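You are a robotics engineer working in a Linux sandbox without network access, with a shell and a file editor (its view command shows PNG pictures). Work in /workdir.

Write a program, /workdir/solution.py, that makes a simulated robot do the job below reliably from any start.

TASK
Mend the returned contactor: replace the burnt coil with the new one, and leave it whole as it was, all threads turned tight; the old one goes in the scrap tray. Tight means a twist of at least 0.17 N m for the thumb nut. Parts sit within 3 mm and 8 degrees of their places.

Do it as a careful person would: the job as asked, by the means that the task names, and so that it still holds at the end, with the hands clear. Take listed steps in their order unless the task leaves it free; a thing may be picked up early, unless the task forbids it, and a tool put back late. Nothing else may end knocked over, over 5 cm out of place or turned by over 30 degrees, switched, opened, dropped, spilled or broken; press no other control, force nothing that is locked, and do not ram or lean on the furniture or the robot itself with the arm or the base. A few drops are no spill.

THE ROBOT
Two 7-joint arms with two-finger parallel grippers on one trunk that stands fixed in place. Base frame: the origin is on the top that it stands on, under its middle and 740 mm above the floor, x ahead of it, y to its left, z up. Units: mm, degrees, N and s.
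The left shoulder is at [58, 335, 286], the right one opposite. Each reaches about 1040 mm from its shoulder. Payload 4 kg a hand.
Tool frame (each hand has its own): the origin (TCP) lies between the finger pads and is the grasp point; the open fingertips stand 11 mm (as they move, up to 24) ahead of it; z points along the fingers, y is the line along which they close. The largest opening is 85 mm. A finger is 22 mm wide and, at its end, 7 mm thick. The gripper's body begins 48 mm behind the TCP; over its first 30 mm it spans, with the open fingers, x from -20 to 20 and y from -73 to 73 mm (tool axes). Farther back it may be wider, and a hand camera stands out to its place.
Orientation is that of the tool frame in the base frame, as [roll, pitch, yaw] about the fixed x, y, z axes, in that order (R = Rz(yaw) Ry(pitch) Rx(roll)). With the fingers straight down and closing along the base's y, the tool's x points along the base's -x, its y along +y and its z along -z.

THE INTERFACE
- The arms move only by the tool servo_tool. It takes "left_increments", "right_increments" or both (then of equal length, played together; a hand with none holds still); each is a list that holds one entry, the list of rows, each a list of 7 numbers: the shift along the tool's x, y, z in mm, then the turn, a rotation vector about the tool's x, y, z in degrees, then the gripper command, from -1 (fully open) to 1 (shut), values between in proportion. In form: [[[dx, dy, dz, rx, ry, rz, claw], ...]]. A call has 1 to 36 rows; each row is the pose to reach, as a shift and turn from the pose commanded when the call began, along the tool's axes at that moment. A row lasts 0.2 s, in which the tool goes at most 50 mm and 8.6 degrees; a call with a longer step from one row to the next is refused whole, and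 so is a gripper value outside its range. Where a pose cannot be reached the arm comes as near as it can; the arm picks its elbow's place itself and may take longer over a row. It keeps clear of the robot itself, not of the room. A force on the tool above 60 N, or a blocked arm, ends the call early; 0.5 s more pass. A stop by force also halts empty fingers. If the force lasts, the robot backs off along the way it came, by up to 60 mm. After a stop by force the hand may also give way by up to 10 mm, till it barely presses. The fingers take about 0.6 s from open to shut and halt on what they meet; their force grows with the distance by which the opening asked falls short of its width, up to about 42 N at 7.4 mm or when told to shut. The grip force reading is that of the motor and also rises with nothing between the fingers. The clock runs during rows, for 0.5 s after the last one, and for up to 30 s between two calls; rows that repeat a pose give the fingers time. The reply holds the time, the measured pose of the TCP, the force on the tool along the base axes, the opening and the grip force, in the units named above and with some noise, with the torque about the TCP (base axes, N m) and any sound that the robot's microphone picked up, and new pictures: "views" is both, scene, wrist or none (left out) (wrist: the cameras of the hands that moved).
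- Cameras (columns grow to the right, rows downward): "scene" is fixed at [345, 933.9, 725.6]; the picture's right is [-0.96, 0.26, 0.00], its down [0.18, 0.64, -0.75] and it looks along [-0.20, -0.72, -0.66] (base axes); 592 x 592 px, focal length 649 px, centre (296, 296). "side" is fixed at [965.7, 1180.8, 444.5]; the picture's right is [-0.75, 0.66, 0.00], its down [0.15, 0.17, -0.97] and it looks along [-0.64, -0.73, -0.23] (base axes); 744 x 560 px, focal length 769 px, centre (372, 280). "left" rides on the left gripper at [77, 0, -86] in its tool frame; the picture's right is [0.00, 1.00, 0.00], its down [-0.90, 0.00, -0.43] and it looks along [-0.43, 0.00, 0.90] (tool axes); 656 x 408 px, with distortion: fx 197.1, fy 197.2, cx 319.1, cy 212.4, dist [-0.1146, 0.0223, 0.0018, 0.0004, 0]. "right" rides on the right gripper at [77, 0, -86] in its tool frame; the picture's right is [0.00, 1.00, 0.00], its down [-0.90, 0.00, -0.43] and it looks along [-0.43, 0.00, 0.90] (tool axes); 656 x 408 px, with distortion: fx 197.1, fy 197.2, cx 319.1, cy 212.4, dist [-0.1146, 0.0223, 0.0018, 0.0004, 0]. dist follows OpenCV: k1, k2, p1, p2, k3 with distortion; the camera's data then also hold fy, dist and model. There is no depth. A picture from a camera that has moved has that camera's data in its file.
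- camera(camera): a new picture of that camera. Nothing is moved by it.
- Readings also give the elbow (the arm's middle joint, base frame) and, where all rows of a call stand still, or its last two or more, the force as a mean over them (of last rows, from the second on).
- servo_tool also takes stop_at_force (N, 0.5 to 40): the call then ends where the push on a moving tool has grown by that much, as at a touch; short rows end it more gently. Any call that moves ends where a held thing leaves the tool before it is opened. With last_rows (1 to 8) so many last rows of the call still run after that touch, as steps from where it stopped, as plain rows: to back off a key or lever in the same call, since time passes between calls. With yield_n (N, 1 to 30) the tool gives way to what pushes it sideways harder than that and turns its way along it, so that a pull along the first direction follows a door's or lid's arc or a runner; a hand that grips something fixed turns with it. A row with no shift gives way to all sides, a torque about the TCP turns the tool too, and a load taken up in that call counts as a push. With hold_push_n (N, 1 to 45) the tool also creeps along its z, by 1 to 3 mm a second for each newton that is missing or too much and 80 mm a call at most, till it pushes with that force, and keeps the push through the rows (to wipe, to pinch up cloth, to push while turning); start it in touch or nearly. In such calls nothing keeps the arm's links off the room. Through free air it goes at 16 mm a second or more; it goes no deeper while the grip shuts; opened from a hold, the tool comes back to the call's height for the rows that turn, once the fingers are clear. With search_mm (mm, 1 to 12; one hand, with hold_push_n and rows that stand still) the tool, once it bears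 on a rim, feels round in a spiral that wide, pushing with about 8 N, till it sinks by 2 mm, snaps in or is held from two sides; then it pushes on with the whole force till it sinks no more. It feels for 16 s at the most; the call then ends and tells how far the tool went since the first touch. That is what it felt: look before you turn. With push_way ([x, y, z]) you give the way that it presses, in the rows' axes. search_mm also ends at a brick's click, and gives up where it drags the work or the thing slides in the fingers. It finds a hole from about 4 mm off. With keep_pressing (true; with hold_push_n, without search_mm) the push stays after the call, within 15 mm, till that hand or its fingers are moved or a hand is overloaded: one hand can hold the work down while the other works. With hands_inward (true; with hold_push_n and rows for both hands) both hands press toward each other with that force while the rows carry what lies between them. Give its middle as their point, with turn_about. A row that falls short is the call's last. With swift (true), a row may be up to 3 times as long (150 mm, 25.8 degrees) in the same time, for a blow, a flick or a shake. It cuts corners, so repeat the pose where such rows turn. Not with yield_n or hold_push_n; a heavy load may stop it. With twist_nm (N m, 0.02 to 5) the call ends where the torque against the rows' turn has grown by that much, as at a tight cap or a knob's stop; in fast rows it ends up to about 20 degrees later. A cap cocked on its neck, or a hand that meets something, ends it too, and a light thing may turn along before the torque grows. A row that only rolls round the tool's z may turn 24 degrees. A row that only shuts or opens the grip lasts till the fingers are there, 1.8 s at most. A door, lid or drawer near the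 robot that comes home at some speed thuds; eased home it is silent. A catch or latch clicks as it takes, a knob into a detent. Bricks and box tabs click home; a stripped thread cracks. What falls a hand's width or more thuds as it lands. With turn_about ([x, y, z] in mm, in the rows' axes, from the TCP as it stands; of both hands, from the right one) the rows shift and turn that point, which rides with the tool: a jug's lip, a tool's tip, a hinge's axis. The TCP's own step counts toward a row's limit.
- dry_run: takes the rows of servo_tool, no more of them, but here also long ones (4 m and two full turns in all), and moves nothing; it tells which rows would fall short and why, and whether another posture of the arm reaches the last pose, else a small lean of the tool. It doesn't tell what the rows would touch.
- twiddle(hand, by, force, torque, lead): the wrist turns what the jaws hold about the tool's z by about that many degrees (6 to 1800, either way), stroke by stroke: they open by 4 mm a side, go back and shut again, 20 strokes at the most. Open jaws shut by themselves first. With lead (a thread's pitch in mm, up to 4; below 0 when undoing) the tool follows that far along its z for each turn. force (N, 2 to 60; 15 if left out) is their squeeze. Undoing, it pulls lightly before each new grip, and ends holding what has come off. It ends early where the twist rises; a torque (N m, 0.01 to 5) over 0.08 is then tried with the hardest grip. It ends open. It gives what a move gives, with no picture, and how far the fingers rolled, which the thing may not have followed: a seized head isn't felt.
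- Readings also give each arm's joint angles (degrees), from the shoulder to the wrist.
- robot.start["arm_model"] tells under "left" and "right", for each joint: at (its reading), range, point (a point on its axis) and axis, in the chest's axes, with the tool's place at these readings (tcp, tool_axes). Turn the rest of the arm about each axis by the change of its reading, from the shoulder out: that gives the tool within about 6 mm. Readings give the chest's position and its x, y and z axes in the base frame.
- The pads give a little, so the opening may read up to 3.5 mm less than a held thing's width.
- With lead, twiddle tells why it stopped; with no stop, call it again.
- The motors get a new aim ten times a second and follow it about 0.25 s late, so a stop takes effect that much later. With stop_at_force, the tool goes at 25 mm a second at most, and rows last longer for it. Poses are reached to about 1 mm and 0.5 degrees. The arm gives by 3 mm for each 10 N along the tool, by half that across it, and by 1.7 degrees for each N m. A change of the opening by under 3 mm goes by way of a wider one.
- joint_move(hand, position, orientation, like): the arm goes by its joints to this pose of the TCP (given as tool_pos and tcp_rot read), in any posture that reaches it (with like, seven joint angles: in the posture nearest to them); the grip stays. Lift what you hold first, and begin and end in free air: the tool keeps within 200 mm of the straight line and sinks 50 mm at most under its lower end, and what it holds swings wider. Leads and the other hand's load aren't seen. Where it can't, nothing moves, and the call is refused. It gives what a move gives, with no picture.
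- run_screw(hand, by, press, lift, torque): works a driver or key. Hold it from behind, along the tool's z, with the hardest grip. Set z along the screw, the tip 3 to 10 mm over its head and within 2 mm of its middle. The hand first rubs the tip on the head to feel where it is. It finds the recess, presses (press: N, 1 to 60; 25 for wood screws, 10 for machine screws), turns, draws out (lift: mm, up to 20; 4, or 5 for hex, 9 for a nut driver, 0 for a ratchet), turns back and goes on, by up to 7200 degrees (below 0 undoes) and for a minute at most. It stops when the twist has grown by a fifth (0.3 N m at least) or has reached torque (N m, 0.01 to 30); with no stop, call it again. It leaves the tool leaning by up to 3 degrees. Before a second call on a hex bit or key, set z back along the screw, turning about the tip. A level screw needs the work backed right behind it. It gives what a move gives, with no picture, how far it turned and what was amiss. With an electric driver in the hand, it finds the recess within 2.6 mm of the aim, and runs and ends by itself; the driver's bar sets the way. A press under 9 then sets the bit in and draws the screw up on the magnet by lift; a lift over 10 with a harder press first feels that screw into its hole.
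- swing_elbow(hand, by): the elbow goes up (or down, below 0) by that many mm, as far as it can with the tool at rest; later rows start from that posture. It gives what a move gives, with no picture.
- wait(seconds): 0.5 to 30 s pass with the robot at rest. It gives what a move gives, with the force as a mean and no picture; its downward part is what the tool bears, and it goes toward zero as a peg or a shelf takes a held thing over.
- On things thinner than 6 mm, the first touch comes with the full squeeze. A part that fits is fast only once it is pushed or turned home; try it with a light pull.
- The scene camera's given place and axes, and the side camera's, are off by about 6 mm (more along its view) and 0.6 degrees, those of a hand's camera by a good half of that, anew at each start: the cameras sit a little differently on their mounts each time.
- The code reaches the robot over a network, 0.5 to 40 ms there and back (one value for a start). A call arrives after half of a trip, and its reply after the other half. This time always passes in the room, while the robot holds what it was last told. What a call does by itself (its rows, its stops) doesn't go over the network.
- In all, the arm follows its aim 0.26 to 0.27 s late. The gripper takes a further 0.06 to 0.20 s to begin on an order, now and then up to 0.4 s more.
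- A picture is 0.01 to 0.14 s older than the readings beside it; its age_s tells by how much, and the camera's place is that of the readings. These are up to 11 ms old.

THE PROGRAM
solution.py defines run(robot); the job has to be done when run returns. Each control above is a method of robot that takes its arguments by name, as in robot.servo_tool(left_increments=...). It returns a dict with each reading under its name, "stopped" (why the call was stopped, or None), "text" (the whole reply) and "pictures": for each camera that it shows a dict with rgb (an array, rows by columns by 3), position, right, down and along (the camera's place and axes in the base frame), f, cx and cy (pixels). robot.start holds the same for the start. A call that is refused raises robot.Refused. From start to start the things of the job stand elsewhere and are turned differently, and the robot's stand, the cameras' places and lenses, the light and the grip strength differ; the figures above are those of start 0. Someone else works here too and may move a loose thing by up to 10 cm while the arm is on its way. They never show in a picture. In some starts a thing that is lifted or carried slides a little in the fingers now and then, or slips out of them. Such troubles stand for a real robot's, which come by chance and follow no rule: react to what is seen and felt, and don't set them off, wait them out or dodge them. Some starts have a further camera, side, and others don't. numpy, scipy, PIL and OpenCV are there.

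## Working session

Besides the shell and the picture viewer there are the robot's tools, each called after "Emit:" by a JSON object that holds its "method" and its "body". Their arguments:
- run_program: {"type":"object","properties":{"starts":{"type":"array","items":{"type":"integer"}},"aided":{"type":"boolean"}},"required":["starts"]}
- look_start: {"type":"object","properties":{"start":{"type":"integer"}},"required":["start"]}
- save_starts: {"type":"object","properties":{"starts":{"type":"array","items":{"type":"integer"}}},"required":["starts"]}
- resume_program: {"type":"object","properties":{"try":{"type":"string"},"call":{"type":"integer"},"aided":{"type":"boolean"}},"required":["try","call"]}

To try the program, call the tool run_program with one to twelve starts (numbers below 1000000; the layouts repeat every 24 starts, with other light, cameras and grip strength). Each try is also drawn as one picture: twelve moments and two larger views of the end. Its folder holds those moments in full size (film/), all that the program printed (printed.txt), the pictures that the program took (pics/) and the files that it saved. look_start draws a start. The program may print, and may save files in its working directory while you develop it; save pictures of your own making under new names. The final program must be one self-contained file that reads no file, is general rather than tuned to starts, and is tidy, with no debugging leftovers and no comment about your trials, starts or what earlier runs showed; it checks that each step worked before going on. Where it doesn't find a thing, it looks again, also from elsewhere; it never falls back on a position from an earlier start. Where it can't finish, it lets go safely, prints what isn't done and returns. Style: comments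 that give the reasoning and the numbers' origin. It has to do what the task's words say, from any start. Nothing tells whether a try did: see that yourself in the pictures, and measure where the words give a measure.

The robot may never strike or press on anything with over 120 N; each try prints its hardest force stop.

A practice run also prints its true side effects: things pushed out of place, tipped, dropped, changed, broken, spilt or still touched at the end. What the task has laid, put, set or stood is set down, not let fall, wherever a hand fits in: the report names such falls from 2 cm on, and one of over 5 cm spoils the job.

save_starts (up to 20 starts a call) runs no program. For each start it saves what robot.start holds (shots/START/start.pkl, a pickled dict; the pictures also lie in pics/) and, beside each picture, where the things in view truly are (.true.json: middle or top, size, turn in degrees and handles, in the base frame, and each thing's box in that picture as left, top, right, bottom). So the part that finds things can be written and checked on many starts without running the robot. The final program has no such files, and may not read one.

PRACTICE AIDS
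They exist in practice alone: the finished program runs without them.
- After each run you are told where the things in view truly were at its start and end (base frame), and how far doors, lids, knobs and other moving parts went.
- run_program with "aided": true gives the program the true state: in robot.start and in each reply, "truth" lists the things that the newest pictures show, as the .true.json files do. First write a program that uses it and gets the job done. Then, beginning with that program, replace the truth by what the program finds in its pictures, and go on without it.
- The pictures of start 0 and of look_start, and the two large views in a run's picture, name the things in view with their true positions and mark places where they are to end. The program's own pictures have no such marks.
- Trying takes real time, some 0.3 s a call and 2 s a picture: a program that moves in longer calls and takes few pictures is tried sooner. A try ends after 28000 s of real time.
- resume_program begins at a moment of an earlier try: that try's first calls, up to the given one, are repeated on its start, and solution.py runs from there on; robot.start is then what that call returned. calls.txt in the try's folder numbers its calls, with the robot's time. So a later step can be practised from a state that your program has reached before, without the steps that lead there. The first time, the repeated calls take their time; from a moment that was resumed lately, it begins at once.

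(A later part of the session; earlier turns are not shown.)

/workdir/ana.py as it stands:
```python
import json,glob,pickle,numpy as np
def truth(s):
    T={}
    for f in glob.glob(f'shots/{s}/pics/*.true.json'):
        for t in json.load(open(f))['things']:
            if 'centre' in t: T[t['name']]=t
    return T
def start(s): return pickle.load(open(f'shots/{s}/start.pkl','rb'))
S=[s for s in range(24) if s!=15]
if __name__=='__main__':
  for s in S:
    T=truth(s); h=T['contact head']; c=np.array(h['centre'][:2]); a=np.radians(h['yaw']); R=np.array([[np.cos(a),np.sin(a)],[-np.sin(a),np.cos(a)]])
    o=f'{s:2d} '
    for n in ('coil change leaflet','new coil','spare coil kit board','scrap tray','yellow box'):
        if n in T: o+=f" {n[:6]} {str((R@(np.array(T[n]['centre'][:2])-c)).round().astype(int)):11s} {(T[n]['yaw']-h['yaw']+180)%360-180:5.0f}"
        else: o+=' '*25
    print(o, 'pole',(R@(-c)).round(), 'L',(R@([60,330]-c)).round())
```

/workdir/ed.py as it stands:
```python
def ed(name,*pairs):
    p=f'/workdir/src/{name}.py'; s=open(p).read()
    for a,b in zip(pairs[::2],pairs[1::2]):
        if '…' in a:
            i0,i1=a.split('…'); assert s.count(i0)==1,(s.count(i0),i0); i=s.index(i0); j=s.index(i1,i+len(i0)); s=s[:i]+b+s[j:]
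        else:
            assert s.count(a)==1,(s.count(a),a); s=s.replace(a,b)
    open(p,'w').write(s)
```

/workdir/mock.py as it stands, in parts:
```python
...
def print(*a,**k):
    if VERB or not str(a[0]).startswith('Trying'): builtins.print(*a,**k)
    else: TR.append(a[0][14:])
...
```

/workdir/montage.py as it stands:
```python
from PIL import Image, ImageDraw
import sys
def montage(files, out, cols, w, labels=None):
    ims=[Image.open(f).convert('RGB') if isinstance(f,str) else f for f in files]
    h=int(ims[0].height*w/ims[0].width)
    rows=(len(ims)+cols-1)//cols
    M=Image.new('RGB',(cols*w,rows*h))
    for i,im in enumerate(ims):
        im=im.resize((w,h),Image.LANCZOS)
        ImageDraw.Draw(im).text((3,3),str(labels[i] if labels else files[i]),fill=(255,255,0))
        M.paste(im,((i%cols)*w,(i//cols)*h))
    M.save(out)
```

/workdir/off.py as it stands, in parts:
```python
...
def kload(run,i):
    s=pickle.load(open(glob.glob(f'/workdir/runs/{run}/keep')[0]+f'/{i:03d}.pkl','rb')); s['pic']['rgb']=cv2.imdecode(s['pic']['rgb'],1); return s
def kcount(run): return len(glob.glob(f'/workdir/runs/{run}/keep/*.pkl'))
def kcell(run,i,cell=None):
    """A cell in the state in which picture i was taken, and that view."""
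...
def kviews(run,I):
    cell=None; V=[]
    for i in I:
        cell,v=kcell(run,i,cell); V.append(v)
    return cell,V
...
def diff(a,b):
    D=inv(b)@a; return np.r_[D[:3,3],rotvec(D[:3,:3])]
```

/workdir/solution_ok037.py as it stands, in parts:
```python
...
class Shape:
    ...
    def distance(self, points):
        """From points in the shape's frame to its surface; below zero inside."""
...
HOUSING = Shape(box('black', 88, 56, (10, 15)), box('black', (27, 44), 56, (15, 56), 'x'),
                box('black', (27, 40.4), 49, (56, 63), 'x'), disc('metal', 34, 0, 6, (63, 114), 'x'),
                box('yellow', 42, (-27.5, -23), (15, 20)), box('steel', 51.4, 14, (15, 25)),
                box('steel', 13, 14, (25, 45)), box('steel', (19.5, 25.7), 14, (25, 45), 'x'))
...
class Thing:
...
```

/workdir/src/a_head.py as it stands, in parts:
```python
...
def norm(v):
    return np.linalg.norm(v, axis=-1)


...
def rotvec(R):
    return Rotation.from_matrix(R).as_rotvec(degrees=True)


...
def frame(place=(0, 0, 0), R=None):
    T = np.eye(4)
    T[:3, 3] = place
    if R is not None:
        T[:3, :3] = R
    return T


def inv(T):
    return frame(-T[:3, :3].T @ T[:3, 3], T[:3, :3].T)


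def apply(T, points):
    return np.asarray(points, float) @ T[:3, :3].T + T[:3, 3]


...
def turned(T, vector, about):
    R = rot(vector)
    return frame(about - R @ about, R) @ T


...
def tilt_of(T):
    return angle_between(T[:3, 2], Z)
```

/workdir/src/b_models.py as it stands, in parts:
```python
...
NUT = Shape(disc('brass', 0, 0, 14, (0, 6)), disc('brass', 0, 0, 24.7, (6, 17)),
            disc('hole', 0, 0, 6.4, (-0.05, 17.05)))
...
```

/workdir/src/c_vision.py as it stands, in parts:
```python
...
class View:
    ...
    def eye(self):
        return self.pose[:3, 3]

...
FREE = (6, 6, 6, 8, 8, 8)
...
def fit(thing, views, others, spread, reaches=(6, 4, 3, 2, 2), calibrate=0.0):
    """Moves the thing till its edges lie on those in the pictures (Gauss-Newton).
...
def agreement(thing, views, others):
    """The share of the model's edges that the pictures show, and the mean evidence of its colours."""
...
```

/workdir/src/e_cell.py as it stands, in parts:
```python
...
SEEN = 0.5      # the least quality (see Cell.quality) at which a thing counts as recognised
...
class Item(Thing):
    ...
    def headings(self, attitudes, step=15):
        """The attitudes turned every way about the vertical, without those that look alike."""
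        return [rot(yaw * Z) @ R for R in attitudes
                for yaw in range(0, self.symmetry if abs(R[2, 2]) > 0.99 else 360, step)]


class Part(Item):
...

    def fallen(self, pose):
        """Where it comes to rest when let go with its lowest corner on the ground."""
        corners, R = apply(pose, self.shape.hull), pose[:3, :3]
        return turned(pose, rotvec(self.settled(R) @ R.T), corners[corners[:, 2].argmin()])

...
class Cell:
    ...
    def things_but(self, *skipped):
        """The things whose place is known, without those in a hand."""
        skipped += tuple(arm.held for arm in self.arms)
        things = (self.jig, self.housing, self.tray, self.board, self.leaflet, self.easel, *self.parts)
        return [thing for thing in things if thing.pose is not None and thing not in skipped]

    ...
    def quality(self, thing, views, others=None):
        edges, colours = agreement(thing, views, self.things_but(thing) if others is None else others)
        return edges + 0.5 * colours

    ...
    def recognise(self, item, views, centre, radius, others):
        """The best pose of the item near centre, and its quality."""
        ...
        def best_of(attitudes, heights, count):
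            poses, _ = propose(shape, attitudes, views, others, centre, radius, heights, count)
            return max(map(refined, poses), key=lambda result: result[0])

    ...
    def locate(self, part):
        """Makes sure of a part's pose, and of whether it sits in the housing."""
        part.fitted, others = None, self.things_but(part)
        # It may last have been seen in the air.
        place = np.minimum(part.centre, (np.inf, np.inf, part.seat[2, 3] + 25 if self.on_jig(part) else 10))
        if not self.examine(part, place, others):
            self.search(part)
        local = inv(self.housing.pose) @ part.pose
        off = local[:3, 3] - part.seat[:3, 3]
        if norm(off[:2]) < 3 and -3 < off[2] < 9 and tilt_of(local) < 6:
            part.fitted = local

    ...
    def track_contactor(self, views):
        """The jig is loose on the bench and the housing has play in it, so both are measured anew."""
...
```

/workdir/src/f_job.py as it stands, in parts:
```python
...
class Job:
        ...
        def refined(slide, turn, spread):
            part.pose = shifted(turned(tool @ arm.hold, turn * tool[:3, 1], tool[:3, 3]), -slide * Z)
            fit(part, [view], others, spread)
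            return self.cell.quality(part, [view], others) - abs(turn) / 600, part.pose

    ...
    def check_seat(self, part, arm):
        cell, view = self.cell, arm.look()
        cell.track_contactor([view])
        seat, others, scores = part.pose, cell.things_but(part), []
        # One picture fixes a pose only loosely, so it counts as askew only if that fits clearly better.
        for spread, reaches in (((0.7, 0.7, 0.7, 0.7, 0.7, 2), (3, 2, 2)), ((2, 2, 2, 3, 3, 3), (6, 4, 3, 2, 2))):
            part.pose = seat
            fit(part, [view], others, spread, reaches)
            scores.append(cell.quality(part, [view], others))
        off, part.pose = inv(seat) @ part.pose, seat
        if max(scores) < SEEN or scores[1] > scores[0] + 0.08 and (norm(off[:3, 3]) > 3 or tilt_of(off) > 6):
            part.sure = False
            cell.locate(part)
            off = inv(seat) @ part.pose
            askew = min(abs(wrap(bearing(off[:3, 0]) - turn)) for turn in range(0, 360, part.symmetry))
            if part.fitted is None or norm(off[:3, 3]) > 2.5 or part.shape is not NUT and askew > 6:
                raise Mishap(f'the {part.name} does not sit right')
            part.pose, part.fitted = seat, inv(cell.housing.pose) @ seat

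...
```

```bash
cd /workdir && cat > t41.py <<'E'
from off import *
import re
rs=np.random.default_rng(0)
for run in ['043_start842','043_start844','043_start854','041_start614']:
    for i in range(4,kcount(run)):
        s=kload(run,i)
        if 'check_seat' not in str(s['tag']): continue
        cell,v=kcell(run,i)
        fitted=[p for p in (cell.head,cell.armature,cell.new_coil) if p.fitted is not None]
        if any(n.fitted is not None for n in cell.nuts) or not fitted: continue
        part=fitted[0]; cell.track_contactor([v]); true=part.pose; others=cell.things_but(part); out=[]
        for name,err in (('ok',np.eye(4)),('z-5',frame(-5*Z)),('z-4',frame(-4*Z)),('tx8',turned(np.eye(4),8*X,20*Y)),('ty8',turned(np.eye(4),8*Y,20*X)),('tx12',turned(np.eye(4),12*X,20*Y))):
            seat=true@err; sc=[]
            for spread, reaches in (((0.7, 0.7, 0.7, 0.7, 0.7, 2), (3, 2, 2)), ((2, 2, 2, 3, 3, 3), (6, 4, 3, 2, 2))):
                part.pose=seat; fit(part,[v],others,spread,reaches); sc.append(cell.quality(part,[v],others))
            off=inv(seat)@part.pose
            out.append(f'{name}: {sc[0]:.2f} {sc[1]-sc[0]:+.2f} ({norm(off[:3,3]):.1f},{tilt_of(off):.0f})')
        part.pose=true
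        print(run,i,part.name,' | '.join(out))
E
OMP_NUM_THREADS=1 python3 t41.py; python3 - <<'E'
from off import *
print([ (i,kload('043_start842',i)['tag']) for i in range(58,66)])
E
```

```text
043_start842 61 new coil ok: 0.73 +0.09 (6.8,11) | z-5: 0.67 +0.03 (2.5,1) | z-4: 0.70 +0.02 (2.2,1) | tx8: 0.74 +0.06 (4.2,1) | ty8: 0.51 +0.24 (6.4,18) | tx12: 0.35 +0.40 (4.1,5)
043_start842 83 new coil ok: 0.73 +0.09 (5.7,11) | z-5: 0.68 +0.15 (6.4,10) | z-4: 0.70 +0.16 (6.3,11) | tx8: 0.33 +0.56 (7.2,10) | ty8: 0.23 +0.54 (5.1,17) | tx12: 0.28 +0.61 (7.7,12)
043_start842 93 armature ok: 0.88 +0.08 (0.9,3) | z-5: 0.93 +0.01 (1.6,2) | z-4: 0.94 +0.00 (1.3,2) | tx8: 0.87 +0.12 (0.8,5) | ty8: 0.52 +0.02 (1.0,4) | tx12: 0.68 +0.29 (1.3,8)
043_start842 100 head ok: 0.91 -0.00 (0.5,0) | z-5: 0.73 +0.17 (4.9,1) | z-4: 0.79 +0.12 (4.0,1) | tx8: 0.42 +0.48 (3.2,5) | ty8: 0.57 +0.04 (3.0,1) | tx12: 0.26 +0.03 (3.3,3)
043_start844 58 new coil ok: 0.91 -0.00 (0.7,0) | z-5: 0.89 +0.03 (2.6,1) | z-4: 0.92 +0.01 (2.2,1) | tx8: 0.78 +0.16 (3.5,1) | ty8: 0.52 +0.33 (3.2,4) | tx12: 0.59 +0.35 (3.8,5)
043_start844 65 armature ok: 0.96 +0.01 (1.4,2) | z-5: 0.96 +0.03 (1.0,2) | z-4: 0.97 +0.02 (0.6,2) | tx8: 0.82 +0.18 (0.9,6) | ty8: 0.45 +0.16 (3.7,6) | tx12: 0.66 +0.33 (1.0,10)
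043_start844 72 head ok: 0.98 +0.00 (0.6,1) | z-5: 0.91 +0.08 (4.1,1) | z-4: 0.94 +0.04 (3.1,1) | tx8: 0.51 +0.48 (2.1,7) | ty8: 0.67 +0.06 (2.9,2) | tx12: 0.32 +0.08 (3.9,4)
043_start854 61 new coil ok: 0.90 +0.05 (6.5,12) | z-5: 0.82 +0.13 (7.4,12) | z-4: 0.85 +0.11 (7.2,12) | tx8: 0.83 +0.17 (7.7,12) | ty8: 0.64 +0.25 (1.1,5) | tx12: 0.55 +0.44 (7.9,13)
043_start854 68 armature ok: 0.94 +0.07 (1.7,3) | z-5: 0.92 +0.06 (2.8,2) | z-4: 0.94 +0.04 (2.3,2) | tx8: 0.77 +0.24 (2.1,5) | ty8: 0.74 +0.25 (2.2,5) | tx12: 0.55 +0.44 (2.8,8)
043_start854 75 head ok: 0.88 +0.00 (0.3,0) | z-5: 0.70 +0.17 (4.8,0) | z-4: 0.77 +0.11 (3.9,0) | tx8: 0.37 +0.11 (2.7,2) | ty8: 0.67 -0.09 (0.9,2) | tx12: 0.30 +0.01 (1.1,0)
041_start614 58 new coil ok: 0.91 +0.01 (0.3,2) | z-5: 0.90 +0.04 (3.0,2) | z-4: 0.92 +0.01 (2.4,2) | tx8: 0.57 +0.40 (4.2,2) | ty8: 0.77 +0.16 (1.5,5) | tx12: 0.45 +0.52 (4.5,5)
041_start614 65 armature ok: 0.91 +0.06 (1.9,3) | z-5: 0.89 +0.07 (3.4,2) | z-4: 0.91 +0.06 (2.9,2) | tx8: 0.75 +0.23 (2.6,5) | ty8: 0.63 +0.35 (2.0,5) | tx12: 0.53 +0.43 (3.1,8)
041_start614 72 head ok: 0.91 +0.00 (0.4,1) | z-5: 0.76 +0.12 (4.5,1) | z-4: 0.82 +0.08 (3.7,1) | tx8: 0.34 +0.55 (2.7,7) | ty8: 0.64 +0.04 (0.6,2) | tx12: 0.27 +0.07 (4.6,1)
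[(58, 'move:new coil/insert:new coil'), (59, 'move:new coil/insert:new coil'), (60, 'move:new coil/insert:new coil'), (61, 'insert:new coil/check_seat:new coil'), (62, 'examine:new coil/look_at:'), (63, 'examine:new coil/look_at:'), (64, 'examine:new coil/look_at:'), (65, 'move:new coil/nudge:new coil')]
```

```bash
cd /workdir && python3 - <<'E'
from ed import ed
ed('e_cell', """        if loose and max(score for score, _ in results) < item.enough + 0.2:
""", """        inside = HOUSING.distance(apply(inv(self.housing.pose), centre * (1, 1, 0) + 15 * Z)) < 25
        if loose and max(score for score, _ in results) < item.enough + 0.2:
""")
ed('e_cell', """            inside = HOUSING.distance(apply(inv(self.housing.pose), centre * (1, 1, 0) + 15 * Z)) < 25
            results.append(best_of(item.headings(tilts""", """            results.append(best_of(item.headings(tilts""")
ed('e_cell', """            # Only the colours of its terminals and label tell it from the same coil turned over.
            turns = [refined(pose @ turned(np.eye(4), 180 * axis, 15.5 * Z))[1] for axis in (0 * X, X, Y, Z)]
            pose = max(turns, key=lambda turn: np.dot(agreement(Thing('', shape, turn), views, others), (0.3, 1)))
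""", """            # Only the colours of its terminals and label tell it from the same coil turned over.
            # The housing hides most of them, but has no room for the coil to turn over either.
            turns = [refined(pose @ turned(np.eye(4), 180 * axis, 15.5 * Z))[1] for axis in (0 * X, X, Y, Z)]
            pose = max(turns, key=lambda turn: np.dot(agreement(Thing('', shape, turn), views, others), (0.3, 1))
                       + 0.1 * (inside and norm(rotvec((inv(self.housing.pose) @ turn)[:3, :3])) < 25))
""")
ed('f_job', """        if max(scores) < SEEN or scores[1] > scores[0] + 0.08 and (norm(off[:3, 3]) > 3 or tilt_of(off) > 6):
""", """        margin = 0.15 if part is cell.new_coil else 0.08    # half of the coil's edges lie in the housing's shadow
        if max(scores) < SEEN or scores[1] > scores[0] + margin and (norm(off[:3, 3]) > 3 or tilt_of(off) > 6):
""")
E
cat > t42.py <<'E'
from off import *
for run,I in (('043_start842',[62,63,64]),('043_start842',[84,85,86])):
    cell,V=kviews(run,I); c=cell.new_coil; print([v.tag for v in V])
    c.pose=cell.housing.pose@c.seat; c.fitted=None; O=cell.things_but(c)
    pose,score=cell.recognise(c,V,c.centre,35,O); print(diff(pose,cell.housing.pose@c.seat),score)
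    for axis in (0*X,X,Y,Z):
        t=Thing('',c.shape,pose@turned(np.eye(4),180*axis,15.5*Z)); fit(t,V,O,FREE); print(axis,np.round(np.dot(agreement(t,V,O),(0.3,1)),3))
E
OMP_NUM_THREADS=1 python3 t42.py
```

```text
['examine:new coil/look_at:', 'examine:new coil/look_at:', 'examine:new coil/look_at:']
[-0.5 -2.6 -0.4 -4.5  2.4 -0.1] 0.9643706923637531
[0. 0. 0.] 0.581
[1. 0. 0.] 0.567
[0. 1. 0.] 0.545
[0. 0. 1.] 0.528
['examine:new coil/look_at:', 'examine:new coil/look_at:', 'examine:new coil/look_at:']
[-1.5 -1.2 -0.2 -3.6  1.2  1. ] 0.878503139360749
[0. 0. 0.] 0.554
[1. 0. 0.] 0.527
[0. 1. 0.] 0.518
[0. 0. 1.] 0.481
```

```bash
cd /workdir && python3 - <<'E'
from ed import ed
ed('e_cell', """            # The housing hides most of them, but has no room for the coil to turn over either.
""", """            # In the housing they hardly show; there it most likely is the way round that it went in.
""")
ed('e_cell', """        off = local[:3, 3] - part.seat[:3, 3]
""", """        off = apply(local - part.seat, part.shape.centre)
""")
ed('f_job', """            if part.fitted is None or norm(off[:3, 3]) > 2.5 or part.shape is not NUT and askew > 6:
""", """            moved = norm(apply(off, part.shape.centre) - part.shape.centre)
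            if part.fitted is None or moved > 2.5 or part.shape is not NUT and askew > 6:
""")
E
grep -n "def apply" -A4 src/a_head.py; grep -n "centre" src/a_head.py src/b_models.py | head
```

```text
81:def apply(T, points):
82-    return np.asarray(points, float) @ T[:3, :3].T + T[:3, 3]
83-
84-
85-def shifted(T, shift):
src/b_models.py:56:        self.centre = (points.min(0) + points.max(0)) / 2
src/b_models.py:58:        self.radius = norm(points - self.centre).max()
src/b_models.py:59:        self.balance = np.average(self.mid, axis=0, weights=self.half.prod(1))    # about its centre of mass
src/b_models.py:192:    def centre(self):
src/b_models.py:193:        return apply(self.pose, self.shape.centre)
```

```bash
cd /workdir && python3 - <<'E'
from ed import ed
ed('e_cell', """        off = apply(local - part.seat, part.shape.centre)
""", """        off = part.offset(inv(part.seat) @ local)
""")
ed('e_cell', """    def fallen(self, pose):
""", """    def offset(self, error):
        \"\"\"How far a small error of pose moves the middle of its axis. Its foot is hidden in the housing.\"\"\"
        middle = self.shape.centre * Z
        return apply(error, middle) - middle

    def fallen(self, pose):
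""")
ed('f_job', """            moved = norm(apply(off, part.shape.centre) - part.shape.centre)
            if part.fitted is None or moved > 2.5 or part.shape is not NUT and askew > 6:
""", """            if part.fitted is None or norm(part.offset(off)) > 2.5 or part.shape is not NUT and askew > 6:
""")
E
awk 'length>120' src/[a-f]_*.py; (time OMP_NUM_THREADS=1 python3 mock.py all) 2>&1 | tail -40
```

```text
0 right ok lifts 11 drops 0 nudges 0 t 620 cpu 15 tight 3.4 other 26 strokes [120.0, 216.0] {} edge [155, 95, 170, 143, 136] len 3119 rows 201 mean h 88 >160: 0 [148, 139, 132, 130, 137]
1 left ok lifts 10 drops 0 nudges 0 t 553 cpu 5 tight 13.3 other 3 strokes [216.0, 216.0] {} edge [185, 235, 235, 235, 235] len 2800 rows 175 mean h 98 >160: 0 [137, 139, 137, 130, 137]
2 left ok lifts 11 drops 0 nudges 0 t 669 cpu 18 tight 4.6 other 24 strokes [216.0, 72.0] {} edge [115, 115, 235, 163, 106] len 3573 rows 257 mean h 90 >160: 0 [137, 151, 132, 138, 132]
3 left ok lifts 10 drops 0 nudges 0 t 560 cpu 5 tight 90.8 other 2 strokes [216.0, 216.0] {} edge [185, 235, 215, 231, 116] len 3338 rows 206 mean h 98 >160: 0 [142, 137, 137, 130, 137]
4 right ok lifts 11 drops 0 nudges 0 t 588 cpu 7 tight -3.0 other 13 strokes [216.0, 168.0] {} edge [185, 235, 235, 195, 235] len 2816 rows 187 mean h 100 >160: 0 [137, 137, 137, 130, 137]
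5 left ok lifts 11 drops 0 nudges 0 t 602 cpu 19 tight 4.8 other 4 strokes [216.0, 72.0] {} edge [115, 144, 235, 160, 81] len 2891 rows 190 mean h 93 >160: 0 [137, 132, 132, 130, 132]
6 left ok lifts 10 drops 0 nudges 0 t 556 cpu 4 tight 40.8 other 3 strokes [216.0, 216.0] {} edge [185, 235, 215, 212, 164] len 2903 rows 190 mean h 104 >160: 0 [142, 137, 137, 130, 137]
7 left ok lifts 10 drops 0 nudges 0 t 559 cpu 5 tight 109.5 other 2 strokes [216.0, 216.0] {} edge [185, 235, 235, 235, 235] len 3055 rows 191 mean h 90 >160: 0 [137, 137, 137, 130, 132]
8 right ok lifts 11 drops 0 nudges 0 t 621 cpu 11 tight -2.9 other 22 strokes [216.0, 168.0] {} edge [185, 235, 235, 187, 235] len 3715 rows 254 mean h 89 >160: 0 [137, 137, 137, 130, 132]
9 left ok lifts 10 drops 0 nudges 0 t 558 cpu 5 tight 43.0 other 2 strokes [216.0, 216.0] {} edge [185, 235, 235, 235, 119] len 2982 rows 212 mean h 95 >160: 0 [137, 138, 137, 130, 137]
10 right ok lifts 11 drops 0 nudges 0 t 588 cpu 8 tight -3.0 other 10 strokes [216.0, 168.0] {} edge [185, 235, 235, 206, 235] len 2812 rows 190 mean h 96 >160: 0 [137, 137, 137, 130, 137]
11 left ok lifts 10 drops 0 nudges 0 t 542 cpu 4 tight 83.9 other 2 strokes [216.0, 216.0] {} edge [185, 235, 235, 235, 235] len 3020 rows 193 mean h 91 >160: 0 [137, 137, 137, 130, 137]
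12 left ok lifts 10 drops 0 nudges 0 t 544 cpu 4 tight 74.0 other 1 strokes [216.0, 216.0] {} edge [185, 235, 235, 228, 112] len 2937 rows 202 mean h 94 >160: 0 [142, 137, 137, 130, 132]
13 right ok lifts 11 drops 0 nudges 0 t 583 cpu 7 tight -3.1 other 11 strokes [216.0, 168.0] {} edge [185, 235, 235, 173, 235] len 2785 rows 181 mean h 96 >160: 0 [137, 137, 137, 153, 132]
14 right ok lifts 11 drops 0 nudges 0 t 608 cpu 11 tight 3.6 other 25 strokes [120.0, 216.0] {} edge [185, 115, 95, 163, 185] len 2600 rows 172 mean h 94 >160: 0 [148, 137, 137, 130, 132]
16 right ok lifts 11 drops 0 nudges 0 t 596 cpu 8 tight -2.9 other 11 strokes [216.0, 168.0] {} edge [185, 235, 235, 215, 235] len 3572 rows 230 mean h 92 >160: 0 [137, 137, 137, 130, 133]
17 left ok lifts 10 drops 0 nudges 0 t 546 cpu 4 tight 45.2 other 2 strokes [216.0, 216.0] {} edge [185, 235, 235, 235, 235] len 2981 rows 181 mean h 95 >160: 0 [137, 137, 137, 130, 137]
18 right ok lifts 11 drops 0 nudges 0 t 641 cpu 34 tight 7.0 other 25 strokes [120.0, 216.0] {} edge [115, 119, 119, 92, 159] len 3941 rows 281 mean h 102 >160: 0 [137, 156, 143, 140, 157]
19 left ok lifts 10 drops 0 nudges 0 t 555 cpu 4 tight 34.5 other 2 strokes [216.0, 216.0] {} edge [185, 235, 235, 196, 173] len 2657 rows 172 mean h 94 >160: 0 [137, 137, 137, 130, 137]
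20 left ok lifts 10 drops 0 nudges 0 t 555 cpu 4 tight 61.8 other 1 strokes [216.0, 216.0] {} edge [185, 235, 235, 235, 235] len 3184 rows 194 mean h 91 >160: 0 [137, 137, 132, 130, 137]
21 right ok lifts 11 drops 0 nudges 0 t 600 cpu 7 tight -3.0 other 26 strokes [216.0, 168.0] {} edge [185, 235, 235, 185, 235] len 2768 rows 183 mean h 96 >160: 0 [137, 137, 137, 155, 137]
22 right ok lifts 11 drops 0 nudges 0 t 631 cpu 21 tight -3.1 other 26 strokes [216.0, 168.0] {} edge [185, 235, 233, 193, 235] len 3947 rows 270 mean h 115 >160: 31 [137, 154, 137, 130, 277]
23 left ok lifts 10 drops 0 nudges 0 t 556 cpu 4 tight 70.6 other 2 strokes [216.0, 216.0] {} edge [185, 235, 215, 234, 235] len 3515 rows 220 mean h 94 >160: 0 [137, 154, 137, 130, 137]

real	3m45.144s
user	3m43.960s
sys	0m0.427s
```

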